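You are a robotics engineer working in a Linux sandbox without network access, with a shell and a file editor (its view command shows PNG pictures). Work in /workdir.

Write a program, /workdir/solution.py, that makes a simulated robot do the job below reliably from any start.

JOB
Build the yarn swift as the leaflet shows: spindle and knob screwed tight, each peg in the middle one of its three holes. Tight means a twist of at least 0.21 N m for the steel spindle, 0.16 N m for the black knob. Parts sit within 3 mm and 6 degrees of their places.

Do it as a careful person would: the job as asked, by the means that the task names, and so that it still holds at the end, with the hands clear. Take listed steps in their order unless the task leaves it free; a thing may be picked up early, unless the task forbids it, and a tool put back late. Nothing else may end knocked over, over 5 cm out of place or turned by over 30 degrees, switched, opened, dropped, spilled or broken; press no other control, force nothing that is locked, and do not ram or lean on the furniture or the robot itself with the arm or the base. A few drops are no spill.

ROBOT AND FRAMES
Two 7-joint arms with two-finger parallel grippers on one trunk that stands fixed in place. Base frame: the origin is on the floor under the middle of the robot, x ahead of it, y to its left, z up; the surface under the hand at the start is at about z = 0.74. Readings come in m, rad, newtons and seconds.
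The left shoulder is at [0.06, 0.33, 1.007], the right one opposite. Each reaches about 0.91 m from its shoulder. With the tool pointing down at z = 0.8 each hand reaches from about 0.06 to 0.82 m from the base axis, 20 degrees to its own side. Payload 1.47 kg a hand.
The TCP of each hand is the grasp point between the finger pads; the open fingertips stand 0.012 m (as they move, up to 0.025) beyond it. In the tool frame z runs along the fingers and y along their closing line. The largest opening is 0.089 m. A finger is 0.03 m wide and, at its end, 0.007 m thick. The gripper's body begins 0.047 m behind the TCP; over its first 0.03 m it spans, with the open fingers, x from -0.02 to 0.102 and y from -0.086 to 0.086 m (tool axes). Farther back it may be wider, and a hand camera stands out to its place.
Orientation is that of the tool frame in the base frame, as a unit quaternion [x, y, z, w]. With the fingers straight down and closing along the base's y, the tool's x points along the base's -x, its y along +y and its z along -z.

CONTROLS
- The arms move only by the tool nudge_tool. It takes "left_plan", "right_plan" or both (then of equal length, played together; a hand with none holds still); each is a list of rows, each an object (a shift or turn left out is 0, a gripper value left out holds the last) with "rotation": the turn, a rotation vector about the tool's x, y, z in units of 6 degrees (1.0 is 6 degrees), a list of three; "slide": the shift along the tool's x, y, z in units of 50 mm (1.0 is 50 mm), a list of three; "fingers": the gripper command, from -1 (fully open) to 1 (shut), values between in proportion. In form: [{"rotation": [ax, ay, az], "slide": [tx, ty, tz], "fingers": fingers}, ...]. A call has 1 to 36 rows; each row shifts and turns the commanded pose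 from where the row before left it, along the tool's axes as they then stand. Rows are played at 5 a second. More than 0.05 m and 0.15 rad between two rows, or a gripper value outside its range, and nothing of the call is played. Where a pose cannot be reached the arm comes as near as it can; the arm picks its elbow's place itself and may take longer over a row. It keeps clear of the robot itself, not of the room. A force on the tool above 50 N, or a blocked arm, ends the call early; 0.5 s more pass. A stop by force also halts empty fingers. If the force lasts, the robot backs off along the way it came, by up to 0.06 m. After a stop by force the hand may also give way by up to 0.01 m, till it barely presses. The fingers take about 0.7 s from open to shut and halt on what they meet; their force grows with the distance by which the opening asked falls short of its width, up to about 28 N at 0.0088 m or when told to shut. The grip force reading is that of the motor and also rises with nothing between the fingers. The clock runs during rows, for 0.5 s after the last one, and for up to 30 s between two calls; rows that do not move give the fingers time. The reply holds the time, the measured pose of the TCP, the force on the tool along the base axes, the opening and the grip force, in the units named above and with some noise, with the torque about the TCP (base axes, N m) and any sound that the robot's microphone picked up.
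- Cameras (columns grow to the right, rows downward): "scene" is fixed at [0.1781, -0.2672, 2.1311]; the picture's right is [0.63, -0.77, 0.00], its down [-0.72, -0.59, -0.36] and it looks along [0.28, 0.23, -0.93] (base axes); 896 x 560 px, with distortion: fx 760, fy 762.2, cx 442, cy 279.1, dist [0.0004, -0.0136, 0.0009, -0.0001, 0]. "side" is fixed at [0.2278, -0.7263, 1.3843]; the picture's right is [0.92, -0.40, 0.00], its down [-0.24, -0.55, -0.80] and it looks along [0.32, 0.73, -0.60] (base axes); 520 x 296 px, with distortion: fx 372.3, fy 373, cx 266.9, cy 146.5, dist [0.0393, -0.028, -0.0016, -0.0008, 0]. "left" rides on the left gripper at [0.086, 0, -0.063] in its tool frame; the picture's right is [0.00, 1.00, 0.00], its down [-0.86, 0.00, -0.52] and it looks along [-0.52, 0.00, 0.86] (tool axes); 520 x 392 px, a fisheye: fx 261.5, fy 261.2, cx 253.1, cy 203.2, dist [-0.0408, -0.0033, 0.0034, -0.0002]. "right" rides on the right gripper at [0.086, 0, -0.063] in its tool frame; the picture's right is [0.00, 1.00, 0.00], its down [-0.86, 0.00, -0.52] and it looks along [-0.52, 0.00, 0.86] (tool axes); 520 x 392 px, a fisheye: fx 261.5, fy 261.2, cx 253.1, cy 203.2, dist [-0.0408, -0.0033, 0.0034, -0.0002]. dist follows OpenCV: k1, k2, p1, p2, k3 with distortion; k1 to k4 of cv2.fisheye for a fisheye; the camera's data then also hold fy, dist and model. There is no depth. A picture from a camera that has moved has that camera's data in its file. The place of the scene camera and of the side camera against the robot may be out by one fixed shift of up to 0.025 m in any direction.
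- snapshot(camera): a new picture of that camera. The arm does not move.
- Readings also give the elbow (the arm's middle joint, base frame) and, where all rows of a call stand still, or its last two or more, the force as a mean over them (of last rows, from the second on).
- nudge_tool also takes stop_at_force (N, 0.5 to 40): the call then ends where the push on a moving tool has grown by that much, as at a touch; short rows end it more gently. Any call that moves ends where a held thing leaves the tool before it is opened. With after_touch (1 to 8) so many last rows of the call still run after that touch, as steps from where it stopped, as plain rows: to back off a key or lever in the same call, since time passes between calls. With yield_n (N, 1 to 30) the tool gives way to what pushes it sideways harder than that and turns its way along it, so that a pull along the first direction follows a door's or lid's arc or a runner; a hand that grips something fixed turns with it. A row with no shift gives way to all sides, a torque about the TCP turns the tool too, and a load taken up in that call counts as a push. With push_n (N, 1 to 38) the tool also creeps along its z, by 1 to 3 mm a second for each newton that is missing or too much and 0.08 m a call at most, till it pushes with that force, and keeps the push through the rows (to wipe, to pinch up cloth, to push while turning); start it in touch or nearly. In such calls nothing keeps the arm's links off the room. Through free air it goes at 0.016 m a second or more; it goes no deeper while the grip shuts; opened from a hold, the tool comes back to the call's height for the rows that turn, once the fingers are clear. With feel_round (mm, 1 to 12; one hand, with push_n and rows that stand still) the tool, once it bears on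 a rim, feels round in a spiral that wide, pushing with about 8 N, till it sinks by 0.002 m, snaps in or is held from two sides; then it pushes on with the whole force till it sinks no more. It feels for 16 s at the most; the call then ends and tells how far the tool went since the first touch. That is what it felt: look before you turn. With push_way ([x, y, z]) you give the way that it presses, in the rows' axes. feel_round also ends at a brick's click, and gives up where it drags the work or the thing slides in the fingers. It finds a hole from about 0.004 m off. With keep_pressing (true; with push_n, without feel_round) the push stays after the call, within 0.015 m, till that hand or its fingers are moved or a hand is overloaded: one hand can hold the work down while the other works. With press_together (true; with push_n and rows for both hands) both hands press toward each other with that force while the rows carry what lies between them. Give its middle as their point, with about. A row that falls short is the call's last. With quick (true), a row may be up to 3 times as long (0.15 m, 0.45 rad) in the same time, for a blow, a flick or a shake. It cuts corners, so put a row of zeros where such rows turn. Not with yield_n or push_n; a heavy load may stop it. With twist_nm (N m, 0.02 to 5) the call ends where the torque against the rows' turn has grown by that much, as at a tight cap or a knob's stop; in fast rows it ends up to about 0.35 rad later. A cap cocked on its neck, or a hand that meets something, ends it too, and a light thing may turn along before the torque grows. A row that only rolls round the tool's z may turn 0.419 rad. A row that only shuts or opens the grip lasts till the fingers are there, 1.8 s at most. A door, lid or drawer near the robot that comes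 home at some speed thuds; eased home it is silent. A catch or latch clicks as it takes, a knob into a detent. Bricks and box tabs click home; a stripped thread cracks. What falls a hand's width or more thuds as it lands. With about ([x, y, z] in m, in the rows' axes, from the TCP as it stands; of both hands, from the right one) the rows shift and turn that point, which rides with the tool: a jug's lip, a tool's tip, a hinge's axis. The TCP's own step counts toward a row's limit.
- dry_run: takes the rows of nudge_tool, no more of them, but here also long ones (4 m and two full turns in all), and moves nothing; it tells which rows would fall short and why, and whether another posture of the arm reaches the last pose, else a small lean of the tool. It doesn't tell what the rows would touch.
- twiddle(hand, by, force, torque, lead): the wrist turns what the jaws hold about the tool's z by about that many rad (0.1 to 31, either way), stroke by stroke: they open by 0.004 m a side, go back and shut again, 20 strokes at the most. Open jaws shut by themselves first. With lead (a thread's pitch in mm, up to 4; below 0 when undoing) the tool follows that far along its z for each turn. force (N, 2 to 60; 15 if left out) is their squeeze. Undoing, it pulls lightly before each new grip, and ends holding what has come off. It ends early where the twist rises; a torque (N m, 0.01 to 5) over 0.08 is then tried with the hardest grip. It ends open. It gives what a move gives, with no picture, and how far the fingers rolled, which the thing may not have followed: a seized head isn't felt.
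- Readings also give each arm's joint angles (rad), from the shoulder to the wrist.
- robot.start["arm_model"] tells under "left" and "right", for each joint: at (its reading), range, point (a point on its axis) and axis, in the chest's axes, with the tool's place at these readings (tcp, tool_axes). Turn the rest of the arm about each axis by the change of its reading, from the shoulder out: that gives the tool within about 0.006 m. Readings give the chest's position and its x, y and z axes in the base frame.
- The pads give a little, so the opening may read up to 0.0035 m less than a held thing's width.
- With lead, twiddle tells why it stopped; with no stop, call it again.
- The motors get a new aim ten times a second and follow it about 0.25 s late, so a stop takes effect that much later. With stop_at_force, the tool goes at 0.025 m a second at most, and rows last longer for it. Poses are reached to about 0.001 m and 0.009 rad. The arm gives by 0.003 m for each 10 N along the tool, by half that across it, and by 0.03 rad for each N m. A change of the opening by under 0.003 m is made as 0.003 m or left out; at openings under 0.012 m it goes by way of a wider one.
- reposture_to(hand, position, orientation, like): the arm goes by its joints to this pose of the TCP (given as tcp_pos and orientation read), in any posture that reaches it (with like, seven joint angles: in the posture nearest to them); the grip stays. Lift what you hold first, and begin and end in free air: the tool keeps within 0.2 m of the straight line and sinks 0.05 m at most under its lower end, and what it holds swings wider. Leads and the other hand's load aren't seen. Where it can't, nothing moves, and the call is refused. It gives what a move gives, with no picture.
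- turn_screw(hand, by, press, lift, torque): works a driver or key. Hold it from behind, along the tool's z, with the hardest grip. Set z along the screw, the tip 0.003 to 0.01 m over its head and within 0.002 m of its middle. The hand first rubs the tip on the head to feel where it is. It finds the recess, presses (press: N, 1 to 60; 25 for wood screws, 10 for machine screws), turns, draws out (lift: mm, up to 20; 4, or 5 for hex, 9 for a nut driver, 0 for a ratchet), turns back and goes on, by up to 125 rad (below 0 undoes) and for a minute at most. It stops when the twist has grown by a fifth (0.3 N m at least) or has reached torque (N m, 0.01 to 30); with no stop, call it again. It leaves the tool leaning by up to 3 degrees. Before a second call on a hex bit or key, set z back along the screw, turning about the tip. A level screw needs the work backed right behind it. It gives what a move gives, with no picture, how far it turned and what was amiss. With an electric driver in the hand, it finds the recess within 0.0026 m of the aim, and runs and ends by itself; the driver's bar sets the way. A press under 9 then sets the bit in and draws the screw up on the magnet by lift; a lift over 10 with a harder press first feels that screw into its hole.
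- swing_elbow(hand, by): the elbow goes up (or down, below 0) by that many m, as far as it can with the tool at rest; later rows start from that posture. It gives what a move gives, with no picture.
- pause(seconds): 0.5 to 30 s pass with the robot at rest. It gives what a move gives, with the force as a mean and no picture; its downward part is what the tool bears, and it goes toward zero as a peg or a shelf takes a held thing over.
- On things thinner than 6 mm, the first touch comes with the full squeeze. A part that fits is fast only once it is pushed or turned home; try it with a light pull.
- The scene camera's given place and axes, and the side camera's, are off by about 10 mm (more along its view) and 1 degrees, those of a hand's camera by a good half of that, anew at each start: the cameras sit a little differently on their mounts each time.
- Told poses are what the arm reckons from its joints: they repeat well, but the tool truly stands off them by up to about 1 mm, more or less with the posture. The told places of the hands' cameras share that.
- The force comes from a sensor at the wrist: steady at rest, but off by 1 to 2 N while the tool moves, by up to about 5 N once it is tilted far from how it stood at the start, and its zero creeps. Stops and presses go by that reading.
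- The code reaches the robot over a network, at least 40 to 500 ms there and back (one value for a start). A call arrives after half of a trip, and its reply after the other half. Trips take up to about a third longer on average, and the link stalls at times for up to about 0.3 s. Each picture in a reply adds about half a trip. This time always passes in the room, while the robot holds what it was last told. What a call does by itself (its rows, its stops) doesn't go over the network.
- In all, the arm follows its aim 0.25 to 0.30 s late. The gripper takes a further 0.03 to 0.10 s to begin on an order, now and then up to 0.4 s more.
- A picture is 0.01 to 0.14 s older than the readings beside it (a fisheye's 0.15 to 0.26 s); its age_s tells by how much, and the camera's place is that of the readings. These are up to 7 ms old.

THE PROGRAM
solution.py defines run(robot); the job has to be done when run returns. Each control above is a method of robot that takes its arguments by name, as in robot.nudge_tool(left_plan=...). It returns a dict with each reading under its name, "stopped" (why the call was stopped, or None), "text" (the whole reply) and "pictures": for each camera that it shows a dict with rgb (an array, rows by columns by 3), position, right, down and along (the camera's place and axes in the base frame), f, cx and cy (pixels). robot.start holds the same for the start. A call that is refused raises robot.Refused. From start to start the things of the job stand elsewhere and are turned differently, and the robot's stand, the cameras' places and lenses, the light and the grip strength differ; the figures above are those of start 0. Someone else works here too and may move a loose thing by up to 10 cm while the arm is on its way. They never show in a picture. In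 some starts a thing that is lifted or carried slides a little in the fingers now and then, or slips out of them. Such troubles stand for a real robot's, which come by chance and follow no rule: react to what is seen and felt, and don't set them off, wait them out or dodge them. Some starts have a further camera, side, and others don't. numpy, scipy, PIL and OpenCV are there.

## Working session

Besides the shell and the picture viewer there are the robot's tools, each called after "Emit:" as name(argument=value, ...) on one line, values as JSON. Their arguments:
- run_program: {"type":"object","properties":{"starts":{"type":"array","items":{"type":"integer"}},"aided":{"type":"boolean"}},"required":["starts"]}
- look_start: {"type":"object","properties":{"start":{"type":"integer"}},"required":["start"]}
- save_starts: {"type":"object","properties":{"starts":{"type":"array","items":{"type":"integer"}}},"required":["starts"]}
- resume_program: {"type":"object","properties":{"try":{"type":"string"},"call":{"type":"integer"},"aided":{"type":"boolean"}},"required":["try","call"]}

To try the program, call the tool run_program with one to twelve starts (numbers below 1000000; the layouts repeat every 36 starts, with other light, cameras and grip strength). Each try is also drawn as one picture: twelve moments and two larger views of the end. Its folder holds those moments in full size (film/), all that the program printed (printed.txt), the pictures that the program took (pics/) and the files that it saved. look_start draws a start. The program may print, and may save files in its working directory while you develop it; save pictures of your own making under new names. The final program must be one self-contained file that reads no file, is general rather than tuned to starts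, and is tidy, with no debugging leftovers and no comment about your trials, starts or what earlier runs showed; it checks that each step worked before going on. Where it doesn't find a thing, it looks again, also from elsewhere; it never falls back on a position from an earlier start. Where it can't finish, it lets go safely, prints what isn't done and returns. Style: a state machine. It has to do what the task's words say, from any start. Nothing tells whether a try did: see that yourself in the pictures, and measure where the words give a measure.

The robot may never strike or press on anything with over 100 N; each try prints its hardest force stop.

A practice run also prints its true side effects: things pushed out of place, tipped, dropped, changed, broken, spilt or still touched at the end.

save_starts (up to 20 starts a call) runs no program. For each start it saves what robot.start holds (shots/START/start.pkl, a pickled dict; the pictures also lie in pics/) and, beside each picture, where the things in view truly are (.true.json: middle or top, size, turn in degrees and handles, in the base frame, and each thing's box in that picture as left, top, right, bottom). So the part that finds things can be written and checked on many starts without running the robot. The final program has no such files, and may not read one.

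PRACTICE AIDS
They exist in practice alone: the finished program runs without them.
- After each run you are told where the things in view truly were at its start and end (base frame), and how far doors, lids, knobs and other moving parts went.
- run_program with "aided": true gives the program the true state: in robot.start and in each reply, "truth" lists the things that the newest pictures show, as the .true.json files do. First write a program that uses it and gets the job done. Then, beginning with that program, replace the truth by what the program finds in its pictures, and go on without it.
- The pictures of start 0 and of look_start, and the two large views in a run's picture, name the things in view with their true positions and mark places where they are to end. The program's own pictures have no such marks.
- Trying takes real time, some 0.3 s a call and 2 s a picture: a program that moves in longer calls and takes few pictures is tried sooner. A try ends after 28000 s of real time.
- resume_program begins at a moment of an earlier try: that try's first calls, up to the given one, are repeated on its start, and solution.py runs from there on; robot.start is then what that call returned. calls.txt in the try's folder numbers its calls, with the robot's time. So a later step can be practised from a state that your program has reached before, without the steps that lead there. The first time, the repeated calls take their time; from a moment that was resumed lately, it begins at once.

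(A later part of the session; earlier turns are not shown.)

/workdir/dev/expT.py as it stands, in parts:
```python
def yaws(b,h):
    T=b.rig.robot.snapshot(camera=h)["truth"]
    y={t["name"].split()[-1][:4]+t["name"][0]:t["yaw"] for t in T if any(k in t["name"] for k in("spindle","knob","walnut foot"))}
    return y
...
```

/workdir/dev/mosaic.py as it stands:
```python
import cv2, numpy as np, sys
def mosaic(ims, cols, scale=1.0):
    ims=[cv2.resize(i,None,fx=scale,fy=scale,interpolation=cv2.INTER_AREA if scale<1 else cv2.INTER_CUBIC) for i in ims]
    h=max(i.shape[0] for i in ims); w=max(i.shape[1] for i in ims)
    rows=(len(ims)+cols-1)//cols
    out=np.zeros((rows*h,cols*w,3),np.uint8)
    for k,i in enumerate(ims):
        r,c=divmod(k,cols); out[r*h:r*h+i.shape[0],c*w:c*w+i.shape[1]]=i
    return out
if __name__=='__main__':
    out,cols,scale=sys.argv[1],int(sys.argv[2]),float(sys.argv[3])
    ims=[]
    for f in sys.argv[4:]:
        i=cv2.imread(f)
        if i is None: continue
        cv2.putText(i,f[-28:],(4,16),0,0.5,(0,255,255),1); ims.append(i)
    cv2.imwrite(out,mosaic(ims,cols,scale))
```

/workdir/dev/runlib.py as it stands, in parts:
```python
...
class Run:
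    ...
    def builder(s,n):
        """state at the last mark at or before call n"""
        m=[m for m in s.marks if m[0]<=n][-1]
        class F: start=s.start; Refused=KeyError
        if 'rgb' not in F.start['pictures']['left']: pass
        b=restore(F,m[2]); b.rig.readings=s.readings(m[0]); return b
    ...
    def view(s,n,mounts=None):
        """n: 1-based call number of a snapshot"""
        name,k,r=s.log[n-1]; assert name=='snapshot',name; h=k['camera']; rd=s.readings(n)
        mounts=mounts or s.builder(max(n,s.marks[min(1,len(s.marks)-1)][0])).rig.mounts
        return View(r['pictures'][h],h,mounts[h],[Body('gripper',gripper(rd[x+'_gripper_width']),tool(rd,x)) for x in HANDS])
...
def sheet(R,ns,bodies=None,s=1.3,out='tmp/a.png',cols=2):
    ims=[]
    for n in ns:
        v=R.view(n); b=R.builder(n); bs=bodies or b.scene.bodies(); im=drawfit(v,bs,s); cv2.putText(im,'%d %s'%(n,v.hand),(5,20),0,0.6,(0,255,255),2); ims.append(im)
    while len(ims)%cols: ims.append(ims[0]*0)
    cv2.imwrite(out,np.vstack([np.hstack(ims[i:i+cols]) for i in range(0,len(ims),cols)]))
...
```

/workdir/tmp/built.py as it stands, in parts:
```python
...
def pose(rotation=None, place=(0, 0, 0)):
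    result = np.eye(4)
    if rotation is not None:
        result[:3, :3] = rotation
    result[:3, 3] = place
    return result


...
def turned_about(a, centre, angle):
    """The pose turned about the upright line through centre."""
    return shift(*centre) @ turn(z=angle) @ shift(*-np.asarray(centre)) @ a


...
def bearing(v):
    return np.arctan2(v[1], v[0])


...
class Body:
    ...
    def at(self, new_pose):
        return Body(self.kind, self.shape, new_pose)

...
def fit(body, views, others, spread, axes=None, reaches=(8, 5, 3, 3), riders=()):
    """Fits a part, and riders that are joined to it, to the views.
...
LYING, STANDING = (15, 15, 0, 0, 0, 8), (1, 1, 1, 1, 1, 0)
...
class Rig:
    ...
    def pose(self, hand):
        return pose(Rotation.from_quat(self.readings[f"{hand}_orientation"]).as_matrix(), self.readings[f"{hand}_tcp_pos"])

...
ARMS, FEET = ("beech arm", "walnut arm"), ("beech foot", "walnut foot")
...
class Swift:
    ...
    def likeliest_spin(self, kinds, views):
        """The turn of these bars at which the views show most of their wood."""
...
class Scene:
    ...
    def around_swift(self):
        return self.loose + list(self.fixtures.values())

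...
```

```bash
cd /workdir; cat src/b_vision.py
```

```text
# ---------------------------------------------------------------------------------------------
# Pictures
# ---------------------------------------------------------------------------------------------

WARM = ("beech", "walnut", "brass")
# The materials against which a part's outline cannot be made out.
ALIKE = {"beech": WARM, "walnut": WARM, "brass": ("brass",), "black": ("black",)}


def ramp(value, low, high):
    return np.clip((value - low) / (high - low), 0, 1).astype(np.float32)


def sample(image, pixels):
    pixels = np.asarray(pixels, np.float32)
    return cv2.remap(image, pixels[..., 0], pixels[..., 1], cv2.INTER_LINEAR, borderMode=cv2.BORDER_REPLICATE)


def told_mount(picture, tool_pose):
    """The camera's pose in the tool frame, as the robot tells it."""
    axes = Rotation.from_matrix(np.c_[picture["right"], picture["down"], picture["along"]]).as_matrix()
    return inverse(tool_pose) @ pose(axes, picture["position"])


class View:
    """A hand camera's picture, with the grippers as they stood when it was taken."""

    def __init__(self, picture, hand, mount, grippers):
        self.hand, self.grippers = hand, grippers
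        self.tool = grippers[HANDS.index(hand)].pose
        self.pose = self.tool @ mount
        self.focal = np.array([picture["f"], picture.get("fy", picture["f"])])
        self.centre = np.array([picture["cx"], picture["cy"]])
        self.lens = np.r_[picture["dist"][3::-1], 1.0]
        self.rgb = cv2.GaussianBlur(np.asarray(picture["rgb"], np.float32), (0, 0), 0.6)
        self.size = np.array(self.rgb.shape[1::-1])
        self.classify()

    @property
    def eye(self):
        return self.pose[:3, 3]

    def pixels(self, points, camera=None):
        q = apply(inverse(self.pose if camera is None else camera), points)
        off_axis = norm(q[..., :2]) + 1e-12
        angle = np.arctan2(off_axis, q[..., 2])
        return q[..., :2] * (angle * np.polyval(self.lens, angle ** 2) / off_axis)[..., None] * self.focal + self.centre

    def rays(self, pixels):
        q = (pixels - self.centre) / self.focal
        reach = angle = norm(q) + 1e-12
        for _ in range(6):
            angle = reach / np.polyval(self.lens, angle ** 2)
        local = np.concatenate([q * (np.sin(angle) / reach)[..., None], np.cos(angle)[..., None]], -1)
        return local @ self.pose[:3, :3].T

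    def shows(self, pixels, margin=4):
        inside = ((pixels > margin) & (pixels < self.size - 1 - margin)).all(-1)
        return inside & (norm((pixels - self.centre) / self.focal) < 0.98)

    @cached_property
    def grain(self):
        """The strength of the edge at each pixel, times the cosine and sine of twice its direction."""
        down, right = np.gradient(np.log(cv2.GaussianBlur(self.rgb, (0, 0), 0.7) + 8), axis=(0, 1))
        strength = (right ** 2 + down ** 2).sum(2) + 0.04 ** 2
        return np.dstack([(right ** 2 - down ** 2).sum(2), 2 * (right * down).sum(2)]) * (self.open / strength)[..., None]

    def classify(self):
        """Sorts the pixels into materials by their tint against the table's."""
        logs = np.log(cv2.GaussianBlur(self.rgb, (0, 0), 0.7) + 4)
        orange, red = logs[..., 0] - logs[..., 2], logs[..., 0] - logs[..., 1]
        rows, columns = np.mgrid[2:self.size[1]:4, 2:self.size[0]:4]
        grid = np.stack([columns, rows], -1)
        rays = self.rays(grid)
        hidden = np.any([np.isfinite(body.cast(self.eye, rays.reshape(-1, 3))) for body in self.grippers], 0)
        hidden = cv2.dilate(hidden.reshape(rows.shape).astype(np.uint8), np.ones((5, 5)))
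        self.open = 1 - cv2.resize(hidden.astype(np.float32), tuple(self.size))
        spots = self.eye + rays * ((TABLE - self.eye[2]) / np.minimum(rays[..., 2], -0.01))[..., None]
        table = (self.shows(grid) & (hidden == 0) & (orange[rows, columns] < 0.42)
                 & (np.abs(spots[..., 0] - 0.53) < 0.25) & (np.abs(spots[..., 1]) < 0.36))
        tints = [np.median(t[rows, columns][table]) for t in (orange, red)] if table.sum() > 300 else (0.12, 0.02)
        orange, red = orange - tints[0], red - tints[1]
        self.warmth = self.rgb[..., 0] - np.float32(np.exp(tints[0] + 0.05)) * self.rgb[..., 2]
        warm = ramp(orange, 0.28, 0.45)
        walnut = ramp(red - 0.10 - 0.37 * orange, -0.02, 0.02)
        brass = ramp(0.30 * orange - red, -0.03, 0.03)
        self.light = logs[..., 1]
        self.materials = {"warm": warm, "walnut": warm * walnut, "brass": warm * brass,
                          "beech": warm * (1 - walnut) * (1 - brass), "table": ramp(np.abs(red), 0.06, 0.03),
                          "coloured": np.maximum(warm, ramp(np.maximum(np.abs(red), -orange), 0.25, 0.4))}


# ---------------------------------------------------------------------------------------------
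# Fitting a part's outline to pictures
# ---------------------------------------------------------------------------------------------

@dataclass
class Trace:
    """Points of a part's outline in one view, and where the picture has its edges beside them."""
    view: View
    points: np.ndarray
    outward: np.ndarray
    normals: np.ndarray
    edges: np.ndarray
    found: np.ndarray

    def misses(self, part_pose, camera=None):
        """How many pixels each point lies outside of its edge."""
        return (self.view.pixels(apply(part_pose, self.points), camera) * self.normals).sum(1) - self.edges


def outline(view, body, others):
    """The part's visible outline and hole rims.

    Gives the points and their outward directions in the part's frame, the same in the picture,
    and which of them have shade beyond them.
    """
    shape, eye = body.shape, apply(inverse(body.pose), view.eye)
    points, tangents, facing = shape.edges
    flanks = shape.flanks(eye)
    points, tangents = np.vstack([points, flanks]), np.vstack([tangents, np.tile(UP, (len(flanks), 1))])
    facing = np.r_[facing, np.zeros(len(flanks))]
    depth, rays = norm(points - eye), unit(points - eye)
    across = unit(np.cross(rays, tangents))
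    ahead, behind = (shape.cast(eye, rays + side * 2e-4 * across) for side in (1, -1))
    rim = (facing * rays[:, 2] < -0.3) & (ahead > depth - 0.5 * MM)
    keep = rim | ((facing == 0) & (np.isfinite(ahead) != np.isfinite(behind)))
    sign = np.where(rim, np.sign((across * np.cross(UP, tangents)).sum(1)), np.where(np.isfinite(ahead), -1, 1))
    shaded = rim
    if shape.material == "walnut" and len(shape.boxes):
        # Dark side faces merge with their shadows, so the top face's border is used as well.
        up, half = np.rint(body.pose[2, :3]), np.ptp(shape.corners, axis=0) / 2
        from_top = points - shape.middle - up * half
        crease = ~keep & (np.abs(from_top @ up) < 0.1 * MM) & (np.abs(from_top) > half - 0.1 * MM).any(1)
        keep, shaded, sign = keep | crease, rim | crease, np.where(crease, np.sign((across * from_top).sum(1)), sign)
    points, rim, shaded, depth, outward = (a[keep] for a in (points, rim, shaded, depth, across * sign[:, None]))
    rays, across = rays[keep] @ body.pose[:3, :3].T, outward @ body.pose[:3, :3].T
    pixels = view.pixels(view.eye + rays)
    along = unit(view.pixels(view.eye + rays + 1e-3 * np.cross(across, rays)) - pixels)
    normals = along[:, ::-1] * [1, -1]
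    normals *= np.sign(((view.pixels(view.eye + rays + 1e-3 * across) - pixels) * normals).sum(1))[:, None]

    keep = view.shows(pixels)
    inner, outer = unit(rays - 0.008 * across), unit(rays + 0.012 * across)
    for other in others + (view.grippers if body.kind != "fingertips" else []):
        towards = other.middle - view.eye
        if other is body or not keep.any() or norm(np.cross(rays[keep], towards)).min() > other.shape.radius + 0.01:
            continue
        beside = other.cast(view.eye, outer)
        keep &= np.minimum(other.cast(view.eye, inner), beside) > depth
        if other.shape.material in ALIKE.get(shape.material, ()):
            keep &= rim | np.isinf(beside)
    return points[keep], outward[keep], pixels[keep], normals[keep], shaded[keep]


def trace(view, body, others, reach):
    """Looks for the part's edges within reach pixels of where they should be."""
    points, outward, pixels, normals, shaded = outline(view, body, others)
    if len(points) < 6:
        return None
    offsets = np.arange(-reach - 2.5, reach + 2.51, 0.5)
    spots = pixels[:, None] + normals[:, None] * offsets[:, None]
    rgb = sample(view.rgb, spots)

    def fall(profile):
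        return profile[:, :-4] - profile[:, 4:]

    if body.shape.material in WARM:
        warmth = sample(view.warmth, spots)
        rough = np.maximum(shaded[:, None] * fall(np.log(rgb[..., 0] + 20)) / 0.2, fall(warmth / (rgb[..., 0] + 30)) / 0.08)
        fine = fall(warmth)
    elif body.shape.material == "black":
        rough, fine = -fall(np.log(rgb[..., 0] + 8)) / 0.09, -fall(rgb[..., 0])
    else:
        rough = fine = np.abs(fall(np.log(rgb + 8))).max(-1) / 0.06
    offsets = offsets[2:-2]
    peak = (rough[:, 3:-3] >= rough[:, 2:-4]) & (rough[:, 3:-3] >= rough[:, 4:-2])
    merit = np.minimum(rough[:, 3:-3], 2.0) * peak * np.exp(-0.5 * (offsets[3:-3] / reach) ** 2)
    best = merit.argmax(1) + 3
    rows = np.arange(len(best))
    window = best[:, None] + np.arange(-3, 4)
    mass = fine[rows[:, None], window]
    mass = np.maximum(mass - 0.5 * mass.max(1, keepdims=True), 0) + 1e-9
    where = (mass * offsets[window]).sum(1) / mass.sum(1)
    found = (rough[rows, best] > 1) & (merit.max(1) > 0)
    return Trace(view, points, outward, normals, (pixels * normals).sum(1) + where, found)


def solve(errors, traces, spread, tolerance, x):
    """A robust least-squares step from x. errors(x): the traces' errors; spread: x's prior about zero."""
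    weights = np.concatenate([t.found * min(1.0, 30 / max(t.found.sum(), 1)) / 0.4 ** 2 for t in traces])
    start = errors(x)
    slopes = np.array([(errors(x + 1e-3 * step) - start) / 1e-3 for step in np.diag(spread)]).T
    step = np.zeros(len(x))
    for scale in tolerance * np.array([4, 2, 1, 1, 1]):
        weighed = slopes.T * weights / (1 + ((start + slopes @ step) / scale) ** 2) ** 2
        step = -np.linalg.solve(weighed @ slopes + np.eye(len(x)), weighed @ start + x / spread)
    return x + step * spread


@dataclass
class Match:
    """A fitted part. share: how much of its outline the pictures bear out, in the worst direction."""
    body: Body
    share: float
    count: int
    shown: int

    def __bool__(self):
        return bool(self.share > (0.42 if self.body.shape.material in ("steel", "paper") else 0.5) and self.count >= 12)

    @property
    def merit(self):
        return self.share * self.count ** 0.25

    @property
    def refuted(self):
        """Whether the pictures show the place well, and the part is not there."""
        return self.shown >= 25 and self.share < 0.3


def judge(body, views, others, riders=()):
    agree, weights = [np.zeros(0)], [np.zeros((0, 3))]
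    for each, view in itertools.product([body, *riders], views):
        slack = np.clip(0.9 * MM * view.focal[0] / norm(each.middle - view.eye), 1.0, 1.7)
        if t := trace(view, each, others, round(3 * slack)):
            agree.append(t.found * ramp(np.abs(t.misses(each.pose)) / slack, 2.2, 1.0))
            weights.append((t.outward @ each.pose[:3, :3].T @ body.pose[:3, :3]) ** 2)
    agree, weights = np.concatenate(agree), np.vstack(weights)
    shares = (agree @ weights + 4 * agree.sum() / max(len(agree), 1)) / (weights.sum(0) + 4)
    return Match(body, shares.min(), int(agree.sum()), len(agree))


def fit(body, views, others, spread, axes=None, reaches=(8, 5, 3, 3), riders=()):
    """Fits a part, and riders that are joined to it, to the views.

    spread: how far it may shift (mm) along, and turn (degrees) about, each of the axes.
    """
    spread = np.r_[np.array(spread) * [MM, MM, MM, DEG, DEG, DEG], 0.5] + 1e-7
    frame, group = pose(axes, body.middle), [body, *riders]
    others = [other for other in others if other not in group]

    def change(y):
        return frame @ shift(*y[:3]) @ turn(*y[3:6]) @ inverse(frame)

    def errors(y):
        move = change(y)
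        return np.concatenate([t.misses(move @ each.pose) + y[6] for each, t in traces])

    x = np.zeros(7)
    for reach in (*reaches, None):
        now = [each.at(change(x) @ each.pose) for each in group]
        traces = [(each, t) for each, placed in zip(group, now) for view in views
                  if reach and (t := trace(view, placed, others + now, reach))]
        if not traces:
            return judge(now[0], views, others + now, now[1:])
        x = solve(errors, [t for _, t in traces], spread, 0.25 * reach, x)


LYING, STANDING = (15, 15, 0, 0, 0, 8), (1, 1, 1, 1, 1, 0)


# ---------------------------------------------------------------------------------------------
# Searching the table
# ---------------------------------------------------------------------------------------------

CELL = 2 * MM
WHOLE_TABLE = np.array([[0.15, -0.62], [1.0, 0.62]])


class Plan:
    """The views laid onto a level plane, as maps whose rows run along x and columns along y."""

    def __init__(self, views, bounds, height, known):
        self.origin = np.maximum(bounds[0], WHOLE_TABLE[0])
        counts = np.maximum(np.ceil((np.minimum(bounds[1], WHOLE_TABLE[1]) - self.origin) / CELL), 2).astype(int)
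        self.spots = np.dstack([*(np.mgrid[:counts[0], :counts[1]] * CELL + self.origin[:, None, None]),
                                np.full(counts, height)])
        self.layers = []
        for view in views:
            pixels = view.pixels(self.spots)
            steep = (view.eye[2] - height) / norm(self.spots - view.eye)
            weight = (view.shows(pixels) * sample(view.open, pixels) * ramp(steep, 0.4, 1.0) ** 2).astype(np.float32)
            taken = np.zeros(counts, np.uint8)
            for body in known:
                for hull in body.shape.hulls:
                    corners = apply(body.pose, hull)
                    stretch = (view.eye[2] - height) / np.maximum(view.eye[2] - corners[:, 2:], 0.01)
                    cells = ((view.eye + (corners - view.eye) * stretch)[:, :2] - self.origin) / CELL
                    cv2.fillConvexPoly(taken, cv2.convexHull(np.rint(cells[:, ::-1]).astype(np.int32)), 1)
            if weight.any():
                self.layers.append((view, pixels, weight, 1 - cv2.dilate(taken, np.ones((3, 3)))))

    def evidence(self, material):
        """From 0 to 1, how much each cell looks like the material and belongs to no known part."""
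        total, weights = (np.zeros(self.spots.shape[:2], np.float32) for _ in range(2))
        for view, pixels, weight, free in self.layers:
            if material in view.materials:
                looks = sample(view.materials[material], pixels)
            else:
                light = sample(view.light, pixels)
                looks = 1 - cv2.dilate(sample(view.materials["coloured"], pixels), np.ones((3, 3)))
                if material == "black":
                    looks *= ramp(cv2.morphologyEx(light, cv2.MORPH_BLACKHAT, np.ones((25, 25))), 0.08, 0.35)
                elif material == "steel":
                    closed, opened = (cv2.morphologyEx(light, op, np.ones((7, 7))) for op in (cv2.MORPH_CLOSE, cv2.MORPH_OPEN))
                    looks *= ramp(closed - opened, 0.06, 0.4)
                else:
                    looks *= ramp(np.roll(light, -2, 0) - np.roll(light, 2, 0), 0.08, 0.3)
            total += weight * looks * free
            weights += weight * (0.15 + 0.85 * free)
        return total / (weights + 0.02)


def stencil(body):
    """A filter that rewards the body's footprint and marks down the band around it."""
    half = int(body.shape.radius / CELL) + 7
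    inside = np.zeros((2 * half + 1, 2 * half + 1), np.uint8)
    for hull in body.shape.hulls:
        cells = apply(body.pose, hull)[:, 1::-1] / CELL + half
        cv2.fillConvexPoly(inside, cv2.convexHull(np.rint(cells * 16).astype(np.int32)), 1, shift=4)
    away = cv2.distanceTransform(1 - inside, cv2.DIST_L2, 3)
    band = (away > 2) & (away <= 6)
    return (inside / inside.sum() - 0.7 * band / band.sum()).astype(np.float32)


def headings(kind, attitude):
    """The turns about the vertical that make a part in this attitude look different."""
    shape = SHAPES[kind]
    if len(shape.drums) and abs(attitude[2, 2]) > 0.99:
        return [0.0]
    both_ways = kind in ("spindle", "peg", "knob", "block")
    return np.arange(0, 360 if both_ways else 180, 4 if shape.radius > 0.07 else 12) * DEG


def candidates(kind, attitude, views, known, bounds, floor, most):
    """The likeliest poses for a part that lies in this attitude on a surface at height floor."""
    lying = part(kind, resting(kind, attitude))
    top = apply(lying.pose, lying.shape.corners)[:, 2].max()
    plan = Plan(views, bounds, floor + (0.03 if top > 0.05 else 0.45 * top if kind == "spindle" else 0.8 * top), known)
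    evidence = plan.evidence(lying.shape.material)
    best, yaw = np.zeros_like(evidence), np.zeros_like(evidence)
    for angle in headings(kind, attitude):
        merit = cv2.filter2D(evidence, -1, stencil(lying.at(turn(z=angle) @ lying.pose)), borderType=cv2.BORDER_CONSTANT)
        yaw[merit > best] = angle
        best = np.maximum(best, merit)
    found = []
    while len(found) < most and best.max() > 0.15:
        row, column = np.unravel_index(best.argmax(), best.shape)
        found.append(shift(*plan.spots[row, column, :2], floor) @ turn(z=yaw[row, column]) @ lying.pose)
        cv2.circle(best, (int(column), int(row)), 10, 0, -1)
    return found


def search_table(views):
    """Points over the table top, as far as the views show it."""
    plan = Plan(views, WHOLE_TABLE, TABLE, [])
    top = plan.evidence("table") > 0.5
    return plan.spots[np.outer(top.mean(1) > 0.3, top.mean(0) > 0.3)]


def search_clutter(views, known):
    """Points over whatever coloured thing is on the table and is none of the known ones."""
    plan = Plan(views, WHOLE_TABLE, TABLE + 0.02, known)
    cells = cv2.morphologyEx((plan.evidence("coloured") > 0.5).astype(np.uint8), cv2.MORPH_OPEN, np.ones((7, 7)))
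    return plan.spots[cells > 0] + 0.04 * UP


def sweep(body, views, reach):
    """The body shifted, within reach, to where its outline lies best along edges, and how well."""
    steps = np.arange(-reach, reach + MM, CELL)
    steps = np.array(np.meshgrid(steps, steps, [0.0])).reshape(3, -1).T
    merit = np.zeros(len(steps))
    for view in views:
        points, _, _, normals, _ = (a[::2] for a in outline(view, body, []))
        if len(points):
            grain = sample(view.grain, view.pixels(apply(body.pose, points) + steps[:, None]))
            merit += (grain * np.c_[normals[:, 0] ** 2 - normals[:, 1] ** 2, 2 * normals.prod(1)]).sum((1, 2))
    return merit.max(), body.at(moved(body.pose, steps[merit.argmax()]))


def best_swept(guesses, views, reach, most):
    swept = sorted((sweep(guess, views, reach) for guess in guesses), key=lambda result: -result[0])
    return [body for _, body in swept[:most]]


def nearest(views, place, count, reach=1.0):
    """The views that show the place from closest by."""
    showing = [view for view in views if view.shows(view.pixels(place), 15) and norm(view.eye - place) < reach]
    return sorted(showing, key=lambda view: norm(view.eye - place))[:count]


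def around(place, reach):
    return np.array([place[:2] - reach, place[:2] + reach])


def best_of(matches, known):
    """The best of the matches that hold and leave room for the known things, or None."""
    matches = [m for m in matches if m and all(overlap(m.body, other) < 4 * MM for other in known)]
    return max(matches, key=lambda m: m.merit, default=None)


def search(kind, attitudes, views, known, bounds=WHOLE_TABLE, most=3):
    """The best match for a part of this kind that lies on the table and is not among the known ones, or None."""
    guesses = [part(kind, guess) for attitude in attitudes
               for guess in candidates(kind, attitude, views, known, bounds, TABLE, most)]
    if kind not in ("spindle", "peg"):
        return best_of([fit(guess, views, known, LYING) for guess in guesses], known)
    matches = []
    for guess in guesses:
        turns = [guess.at(turned_about(guess.pose, guess.middle, (end + angle) * DEG))
                 for end in (0, 180) for angle in range(-15, 16, 5)]
        matches += [fit(body, views, known, LYING, reaches=(4, 3, 3))
                    for body in best_swept(turns, nearest(views, guess.middle, 3), 16 * MM, 2)]
    return best_of(matches, known)


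def search_spindle_at(block, views, known):
    """The best match for the spindle where it stands with its collar on the block or lies beside it, or None."""
    guesses = [part("spindle", block.pose @ shift(x * MM, y * MM, 5 * MM)) for x in range(-80, 81, 40) for y in (-40, 0, 40)]
    guesses = best_swept(guesses, nearest(views, block.middle, 3), 22 * MM, 4)
    matches = [fit(guess, views, known, (6, 6, 0.5, 3, 3, 0), reaches=(5, 4, 3, 3)) for guess in guesses]
    return best_of(matches + [search("spindle", ATTITUDES["spindle"][:1], views, known, around(block.place, 0.22))], known)


def fallen_candidates(kind, views, known, place, most):
    """The poses, at any height and attitude near a place, in which a part best fills what looks like its material."""
    shape, dice = SHAPES[kind], np.random.default_rng(0)
    cell, heights = np.array([CELL, CELL, 6 * MM]), TABLE + np.arange(3, 126, 6) * MM
    tops = [np.inf if body.shape.material in (shape.material, "paper") else body.skin()[:, 2].max() for body in known]
    plans = [Plan(views, around(place, 0.28), height, [body for body, top in zip(known, tops) if top > height + 3 * MM])
             for height in heights]
    volume, origin = np.dstack([plan.evidence(shape.material) for plan in plans]), plans[0].spots[0, 0]
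    half = np.ptp(shape.corners, axis=0) / 2
    cloud = dice.uniform(-1, 1, (20000, 3)) * (half + 0.012)
    depths = shape.distance(cloud + shape.middle)
    probes = np.vstack([cloud[depths < 0][:80], cloud[(depths > 5 * MM) & (depths < 0.012)][:80]])

    def merits(turns, middles):
        points = probes @ turns.transpose(0, 2, 1) + middles[:, None]
        evidence = map_coordinates(volume, ((points - origin) / cell).T, order=1, mode="nearest").T
        return evidence[:, :80].mean(1) - 0.6 * evidence[:, 80:].mean(1) - 30 * np.maximum(TABLE - points[:, :80, 2].min(1), 0)

    odds = volume.ravel().astype(float) ** 4 + 1e-12
    middles = origin + cell * np.transpose(np.unravel_index(dice.choice(len(odds), 6000, p=odds / odds.sum()), volume.shape))
    turns = Rotation.random(6000, dice).as_matrix()
    likely = np.argsort(-merits(turns, middles))[:200]
    turns, middles = turns[likely], middles[likely]
    best, strides = merits(turns, middles), np.r_[6 * MM + 0.2 * half, 0.012 / np.maximum(half[[1, 0, 0]], half[[2, 2, 1]])]
    for scale in np.geomspace(1, 0.08, 120):
        steps = scale * strides * dice.normal(size=(200, 6)) * dice.integers(2, size=(200, 6))
        tried = turns @ Rotation.from_rotvec(steps[:, 3:]).as_matrix(), middles + (turns @ steps[:, :3, None])[..., 0]
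        better = (merit := merits(*tried)) > best
        turns[better], middles[better], best[better] = tried[0][better], tried[1][better], merit[better]
    found = []
    for k in np.argsort(-best)[:np.sum(best > 0.2)]:
        body = part(kind, pose(turns[k], middles[k]) @ shift(*-shape.middle))
        if len(found) < most and all(other.distance(body.skin()).max() > 0.25 * shape.radius for other in found):
            found.append(body)
    return found


def search_fallen(kind, views, known, place):
    """The best match for a part that has fallen near a place, and may lean or lie on other things, or None."""
    views, matches, middle = nearest(views, place, 5, 0.45), [], SHAPES[kind].middle
    for guess in fallen_candidates(kind, views, known, place, 4):
        if len(guess.shape.boxes):
            level_roll = np.arctan2(-guess.pose[2, 1], guess.pose[2, 2])
            twins = [turn(x=start + roll * DEG) for start in (0, level_roll) for roll in (0, 90, 180, 270)]
        else:
            twins = [np.eye(4), turn(x=np.pi)]
        matches += [fit(guess.at(guess.pose @ shift(*middle) @ twin @ shift(*-middle)), views, known,
                        (8, 8, 8, 12, 12, 12), reaches=(8, 6, 4, 3, 3)) for twin in twins]
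    return best_of(matches, known)


def search_leaflet(views, known):
    """The leaflet, found by its long bright lower edge at the back of the table, or None."""
    plan = Plan(views, WHOLE_TABLE, TABLE, known)
    evidence = plan.evidence("paper")
    guesses = []
    for angle in np.arange(-20, 21) * DEG:
        line = np.zeros((221, 221), np.float32)
        end = np.rint(105 * level(angle)[:2] * [1, -1]).astype(int)
        cv2.line(line, (110 - end).tolist(), (110 + end).tolist(), 1.0, 2)
        merit = cv2.filter2D(evidence, -1, line / line.sum(), borderType=cv2.BORDER_CONSTANT)
        merit[plan.spots[..., 0] < 0.6] = 0
        spot = plan.spots[np.unravel_index(merit.argmax(), merit.shape)]
        guesses.append((merit.max(), shift(*spot) @ turn(z=angle) @ turn(y=LEAFLET_LEAN)))
    guess = max(guesses, key=lambda g: g[0])[1]
    matches = [fit(part("leaflet", guess @ shift(y=aside)), views, known, LYING) for aside in (0, -0.02, 0.02)]
    best = max(matches, key=lambda m: m.count)
    return best.body if best else None


def search_block(views, known):
    """The peg block, its spare hole toward its x, or None."""
    match = search("block", ATTITUDES["block"], views, known, most=2)
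    if match is None:
        return None
    both = [match.body, match.body.at(match.body.pose @ turn(z=np.pi))]
    spots = np.vstack([apply(body.pose, body.shape.holes[:, :3]) for body in both])
    lights = [sample(view.light, view.pixels(spots)[None])[0] for view in views
              if view.shows(view.pixels(spots)).all() and sample(view.open, view.pixels(spots)[None]).all()]
    return both[np.mean(lights, 0).argmin()] if lights else None


def overlap(body, other):
    """How deep two bodies reach into each other; below zero, the gap between them."""
    gap = norm(body.middle - other.middle) - body.shape.radius - other.shape.radius
    return -gap if gap > 0.03 else -other.distance(body.skin()).min()


def calibrate(views, bars, told):
    """Corrects the told mounts of both cameras by views of lying bars and of the open fingertips.

    The views and the bars are moved to suit.
    """
    spread = np.r_[np.tile([5 * MM, 5 * MM, 12 * MM] + [0.7 * DEG] * 3, 2), np.tile([0.02, 0.02, 0.1], len(bars)), 0.3]
    first = [body.pose for body in bars]

    def unpack(y):
        return ({hand: told[hand] @ shift(*step[:3]) @ turn(*step[3:]) for hand, step in zip(HANDS, y[:12].reshape(2, 6))},
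                [shift(*step[:2]) @ turned_about(start, start[:3, 3], step[2])
                 for start, step in zip(first, y[12:-1].reshape(-1, 3))])

    def errors(y):
        mounts, poses = unpack(y)
        return np.concatenate([t.misses(t.view.tool, t.view.tool @ mounts[t.view.hand]) if k is None else
                               t.misses(poses[k], t.view.tool @ mounts[t.view.hand]) + y[-1] for k, t in traces])

    x = np.zeros(len(spread))
    for reach in (14, 12, 9, 6, 5, 4, 3, 3, None):
        mounts, poses = unpack(x)
        for view in views:
            view.pose = view.tool @ mounts[view.hand]
        for body, new_pose in zip(bars, poses):
            body.pose = new_pose
        if reach:
            traces = [(k, trace(view, body, bars, reach)) for k, body in enumerate(bars) for view in views]
            if reach <= 6:
                traces += [(None, trace_fingertips(view, reach + 2)) for view in views]
            traces = [(k, t) for k, t in traces if t]
            x = solve(errors, [t for _, t in traces], spread, 0.25 * reach, x)
    return mounts


def trace_fingertips(view, reach):
    """The edges of the camera's own fingertips, fully open."""
    t = trace(view, Body("fingertips", FINGERTIPS, view.tool), [], reach)
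    if t:
        x, y, z = t.points.T
        t.found &= (z > 1 * MM) | ((np.abs(y) < 45 * MM) & (x < 0) & (z > -18 * MM))
    return t
```

```bash
cd /workdir; grep -n "cross" runs/043_start95/notes.txt | head -120 | awk '{print}' | tail -70; ls runs | tail -30
```

```text
129:   178 cross beech arm 0.99 214 216
130:   178 cross beech foot 0.92 84 89
135:   185 cross beech arm 1.00 371 372
136:   185 cross beech foot 0.91 140 150
145:   192 cross beech arm 0.74 323 368
146:   192 cross beech foot 0.89 95 102
151:   199 cross beech arm 0.81 346 381
152:   199 cross beech foot 0.89 109 118
161:   206 cross beech arm 0.95 367 379
162:   206 cross beech foot 0.96 90 93
176:   227 cross beech arm 0.85 394 435
177:   227 cross beech foot 0.94 130 138
182:   229 cross beech arm 0.90 109 115
183:   229 cross beech foot 0.84 81 91
187:   234 cross beech arm 0.90 119 125
188:   234 cross beech foot 0.76 76 93
192:   237 cross beech arm 0.98 449 456
193:   237 cross beech foot 0.98 86 87
196:   241 cross beech arm 0.85 394 432
197:   241 cross beech foot 0.83 99 112
205:   252 cross beech arm 0.61 241 370
206:   252 cross beech foot 0.74 89 110
212:   261 cross beech arm 0.68 240 334
213:   261 cross beech foot 0.86 102 112
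218:   265 cross beech arm 0.91 224 235
219:   265 cross beech foot 0.97 86 88
230:   288 cross beech arm 0.83 229 249
231:   288 cross beech foot 0.99 94 95
236:   291 cross beech arm 0.74 189 242
237:   291 cross beech foot 0.93 108 115
241:   296 cross beech arm 0.74 203 261
242:   296 cross beech foot 0.79 96 108
249:   304 cross beech arm 0.79 206 243
250:   304 cross beech foot 0.79 88 99
255:   308 cross beech arm 0.87 214 233
256:   308 cross beech foot 0.92 97 101
271:   341 cross beech arm 0.89 229 247
272:   341 cross beech foot 0.96 100 102
277:   344 cross beech arm 1.00 96 96
278:   344 cross beech foot 0.96 71 74
282:   349 cross beech arm 0.99 95 96
283:   349 cross beech foot 0.97 58 59
290:   357 cross beech arm 0.76 162 197
291:   357 cross beech foot 0.76 122 140
299:   368 cross beech arm 0.30 106 247
300:   368 cross beech foot 0.46 68 116
305:   375 cross beech arm 0.74 101 135
306:   375 cross beech foot 0.94 151 160
309:   377 cross beech arm 0.85 181 201
310:   377 cross beech foot 0.84 92 107
315:   381 cross beech arm 0.84 295 323
316:   381 cross beech foot 0.96 82 85
331:   412 cross beech arm 0.92 329 347
332:   412 cross beech foot 0.96 90 93
337:   416 cross beech arm 0.97 190 196
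338:   416 cross beech foot 0.80 91 107
342:   421 cross beech arm 0.84 190 216
343:   421 cross beech foot 0.85 98 112
350:   429 cross beech arm 0.88 174 198
351:   429 cross beech foot 0.75 122 141
356:   433 cross beech arm 0.90 186 201
357:   433 cross beech foot 0.90 92 98
372:   463 cross beech arm 0.86 186 205
373:   463 cross beech foot 0.97 99 101
378:   466 cross beech arm 0.91 149 162
379:   466 cross beech foot 0.93 104 112
383:   471 cross beech arm 0.94 185 196
384:   471 cross beech foot 0.85 89 103
387:   475 cross beech arm 0.75 680 804
388:   475 cross beech foot 0.93 252 268
036_start73
036_start74
036_start76
036_start77
036_start78
036_start80
036_start81
036_start82
036_start85
036_start86
036_start87
036_start88
037_start29
038_start29
039_start29
040_start29
041_start29
042_start29
043_start100
043_start89
043_start90
043_start91
043_start92
043_start93
043_start94
043_start95
043_start96
043_start97
043_start98
043_start99
```

```bash
cd /workdir; cat dev/lib.py | head -60; cat dev/devtail.py
```

```text
import sys,pickle,glob,time,types; sys.path.insert(0,'/workdir/dev')
from mosaic import mosaic
_src=''.join(open(f).read() for f in sorted(glob.glob('/workdir/src/[a-z]_*.py')))+open('/workdir/dev/devtail.py').read()
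open('/workdir/tmp/built.py','w').write(_src); sys.path.insert(0,'/workdir/tmp')
from built import *
np.set_printoptions(precision=3,suppress=True,linewidth=170)
def tool(r,h): return pose(Rotation.from_quat(r[h+'_orientation']).as_matrix(),r[h+'_tcp_pos'])
def mkview(e,mounts=None):
    return View(e[2],e[1],told_mount(e[2],tool(e[3],e[1])) if mounts is None else mounts[e[1]],[Body('gripper',gripper(e[3][h+'_gripper_width']),tool(e[3],h)) for h in HANDS])
NAMES={'wooden spacer':'spacer','brass bearing ring':'ring','steel spindle':'spindle','black knob':'knob','peg block':'block','wooden peg':'peg'}
def truths(L):
    out=[]
    for e in L:
        for t in e[4] or []:
            if 'centre' in t and not any(o[0]==NAMES.get(t['name'],t['name']) and norm(o[1]-t['centre'])<0.01 for o in out): out.append((NAMES.get(t['name'],t['name']),np.array(t['centre']),t['yaw'],t['tilt']))
    return out
def drawfit(view,bodies,s=1.5,others=None,gamma=0.8):
    im=cv2.resize(np.uint8(255*(view.rgb[...,::-1]/255)**gamma),None,fx=s,fy=s,interpolation=cv2.INTER_CUBIC)
    for b in bodies:
        t=trace(view,b,[o for o in (others if others is not None else bodies) if o is not b],3)
        if not t: continue
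        px=view.pixels(apply(b.pose,t.points)); m=t.misses(b.pose)
        for p,f,d in zip(px,t.found,m):
            cv2.circle(im,tuple(int(v) for v in ((p+.5)*s-.5)*16),14,(0,255,0) if f and abs(d)<1 else (0,255,255) if f and abs(d)<1.8 else (0,0,255),-1,cv2.LINE_AA,4)
    return im


# ---- development wrapper (never in the final program) ----
import pickle, time, traceback, base64, zlib
DEV = {"log": [], "marks": [], "notes": [], "resume": None, "quiet": False, "hook": None}


def _fmt(v):
    if isinstance(v, (float, np.floating)): return "%.2f" % v
    if isinstance(v, np.ndarray): return "[" + " ".join("%.1f" % a if abs(a) >= 1 or a == 0 else "%.2f" % a for a in v.ravel()) + "]"
    return str(v)


def note(*a):
    DEV["notes"].append("   %d " % len(DEV["log"]) + " ".join(map(_fmt, a)))
    if DEV.get("echo"): print(DEV["notes"][-1])


def truth_note(rig, body):
    """how far the estimate is from the truth (aided runs)"""
    if not DEV["log"]: return
    T = [t for t in DEV["log"][-1][2].get("truth", []) if "centre" in t and body.kind in t["name"] and (body.kind != "peg" or "block" not in t["name"])]
    if T:
        t = min(T, key=lambda t: norm(body.middle - t["centre"])); d = (body.middle - t["centre"]) * 1000
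        if norm(d) > 1.6: note("  ERR", body.kind, d, "tilt", t["tilt"], np.degrees(lean(body.pose)))


def yaw_note(rig, hand):
    if "truth" not in rig.readings: return ""
    T = rig.robot.snapshot(camera=hand)["truth"]
    return " ".join("%s=%.0f" % (t["name"].split()[-1][:4], t["yaw"]) for t in T if any(k in t["name"] for k in ("spindle", "knob", "walnut foot")))


def _freeze(b):
    return pickle.dumps(_plain({k: v for k, v in vars(b).items() if k != "rig"} | {"mounts": b.rig.mounts}, {}))


def _plain(o, memo):
    if isinstance(o, Shape): return ("@shape", next(k for k, s in SHAPES.items() if s is o))
    if isinstance(o, Step): return ("@step", o.name)
    if isinstance(o, Enum): return ("@state", o.name)
    if isinstance(o, Counter): return ("@counter", [(_plain(k, memo), v) for k, v in o.items()])
    if isinstance(o, dict): return ("@dict", [(_plain(k, memo), _plain(v, memo)) for k, v in o.items()])
    if isinstance(o, (list, set, tuple)): return ("@" + type(o).__name__, [_plain(v, memo) for v in o])
    if type(o).__name__ == "View": return None
    if hasattr(o, "__dict__"):
        if id(o) in memo: return ("@ref", memo[id(o)])
        memo[id(o)] = n = len(memo)
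        return ("@obj", type(o).__name__, n, _plain(vars(o), memo))
    return o


def _thaw(o, memo):
    if not isinstance(o, tuple): return o
    t = o[0]
    if t == "@shape": return SHAPES[o[1]]
    if t == "@step": return STEP[o[1]]
    if t == "@state": return State[o[1]]
    if t == "@counter": return Counter({_thaw(k, memo): v for k, v in o[1]})
    if t == "@dict": return {_thaw(k, memo): _thaw(v, memo) for k, v in o[1]}
    if t == "@ref": return memo[o[1]]
    if t == "@obj":
        c = globals()[o[1]]
        x = memo[o[2]] = Scene() if c is Scene else object.__new__(c)
        vars(x).update(_thaw(o[3], memo)); return x
    return {"@list": list, "@set": set, "@tuple": tuple}[t](_thaw(v, memo) for v in o[1])


def mark(b, state):
    DEV["marks"].append((len(DEV["log"]), state.name, _freeze(b)))
    if state is not State.NEXT_STEP:
        DEV["notes"].append("%d t=%.0f %s %s" % (len(DEV["log"]), b.rig.readings.get("time_s", 0), state.name, b.step.name))
        if DEV.get("echo"): print(DEV["notes"][-1])
    if DEV["hook"]: DEV["hook"](b, state)


def restore(robot, blob):
    b = Builder(robot); d = _thaw(pickle.loads(blob), {})
    b.rig.mounts = d.pop("mounts"); vars(b).update(d); return b


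class Logger:
    def __init__(s, robot, start): s.robot, s.start, s.Refused = robot, start, robot.Refused
    def __getattr__(s, name):
        def f(**k):
            try: r = getattr(s.robot, name)(**k)
            except s.Refused as e:
                DEV["log"].append((name, k, str(e))); note("REFUSED", name, e); raise
            DEV["log"].append((name, k, r))
            for line in r["text"].split("\n"):
                if any(w in line for w in ("heard", "out of reach", "left the tool", "blocked", "fell short", "kept clear")): note("!!", line[:200])
            return r
        return f


def run(robot):
    t0 = time.time(); start = robot.start
    if DEV["resume"]:
        first, state, blob = pickle.loads(zlib.decompress(base64.b64decode(DEV["resume"])))
        start = {**first, **{k: v for k, v in start.items() if k != "pictures"}}
    try:
        lg = Logger(robot, start)
        if DEV["resume"]:
            lg.start = {**start, **lg.pause(seconds=0.5), "pictures": first["pictures"]}
            b = restore(lg, blob)
            DEV.get("main", lambda b, s: b.run(s))(b, State[state])
        else: Builder(lg).run()
    except Exception:
        print(traceback.format_exc()[-700:])
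    finally:
        print("calls", len(DEV["log"]), "real %.0f" % (time.time() - t0))
        open("notes.txt", "w").write("\n".join(DEV["notes"]) + "\n")
        pickle.dump((start, DEV["log"], DEV["marks"]), open("log.pkl", "wb"))
```

```bash
cd /workdir; sed -n 278,312p runs/043_start95/notes.txt; cat > tmp/f1.py <<'E'
import sys; sys.path.insert(0,'/workdir/dev')
from runlib import *
R=Run('043_start95')
b=R.builder(357); v=R.view(357); sw=b.scene.swift
print(np.degrees(list(sw.yaws.values())), sw.centre)
bodies=sw.bodies(); kinds=list(ARMS)
others=b.scene.around_swift()+[bodies[n] for n in bodies if n not in kinds]
def attempt(angle,reaches):
    first,*riders=[bodies[k].at(turned_about(bodies[k].pose,sw.centre,angle)) for k in kinds]
    return fit(first,[v],others,LYING,reaches=(*reaches,8,5,3,3),riders=riders)
spin=sw.likeliest_spin(kinds,[v]); print('spin',np.degrees(spin))
for a,r in ((0,()),(spin,()),(spin,(22,14))):
    m=attempt(a,r); print(np.degrees(a),r,m.share,m.count,m.shown,np.degrees(bearing(m.body.pose[:3,0])))
sheet(R,[357],cols=1,s=1.8)
E
python3 tmp/f1.py
```

```text
   344 cross beech foot 0.96 71 74
   344 swift [0.72 0.09 0.0] [5.4 96.2 -65.2 25.6]
   346 grip 28.10 27.40 [0.0 -0.70 -1.0]
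   347 turned [-1.2 -0.70 -0.40]
   349 cross beech arm 0.99 95 96
   349 cross beech foot 0.97 58 59
   349 swift [-0.30 -0.33 0.0] [5.5 96.3 -155.8 -65.0]
349 t=827 FETCH peg 4
   349 plan left left 1.59 0.00 1.07 44.00
   351 sight block [0.29 0.40 -0.00] 0.99 100
   354 grip 14.00 27.30 [0.20 -0.30 -1.1]
355 t=840 MOUNT peg 4
   357 cross beech arm 0.76 162 197
   357 cross beech foot 0.76 122 140
   357 swift [-0.24 0.08 0.0] [5.1 96.5 114.8 -153.5]
   359 grip 0.00 22.60 [0.40 -0.20 0.70]
   359 MISHAP the fingers did not close on the part
359 t=858 RECOVER peg 4
362 t=866 SEARCH peg 4
   366 missing []
366 t=874 MOUNT peg 4
   368 cross beech arm 0.30 106 247
   368 cross beech foot 0.46 68 116
   368 swift [0.0 0.0 0.0] [5.1 96.5 114.8 -153.5]
   368 MISHAP the swift is not where it was
368 t=878 RECOVER peg 4
371 t=885 SEARCH peg 4
   375 cross beech arm 0.74 101 135
   375 cross beech foot 0.94 151 160
   375 missing []
375 t=892 MOUNT peg 4
   377 cross beech arm 0.85 181 201
   377 cross beech foot 0.84 92 107
   377 swift [-2.5 1.2 0.0] [4.8 96.4 139.7 -132.1]
   379 grip 28.10 27.90 [0.10 -0.60 0.60]
[   5.529   96.252 -155.785  -64.983] [ 0.524 -0.106  0.74 ]
spin -90.0
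0.0 () 0.5487773944352855 135 183 -154.63432043766412
-90.0 () 0.7560115396454875 162 197 115.04803380323209
-90.0 (22, 14) 0.7550864776237164 162 197 115.04592992087466
```

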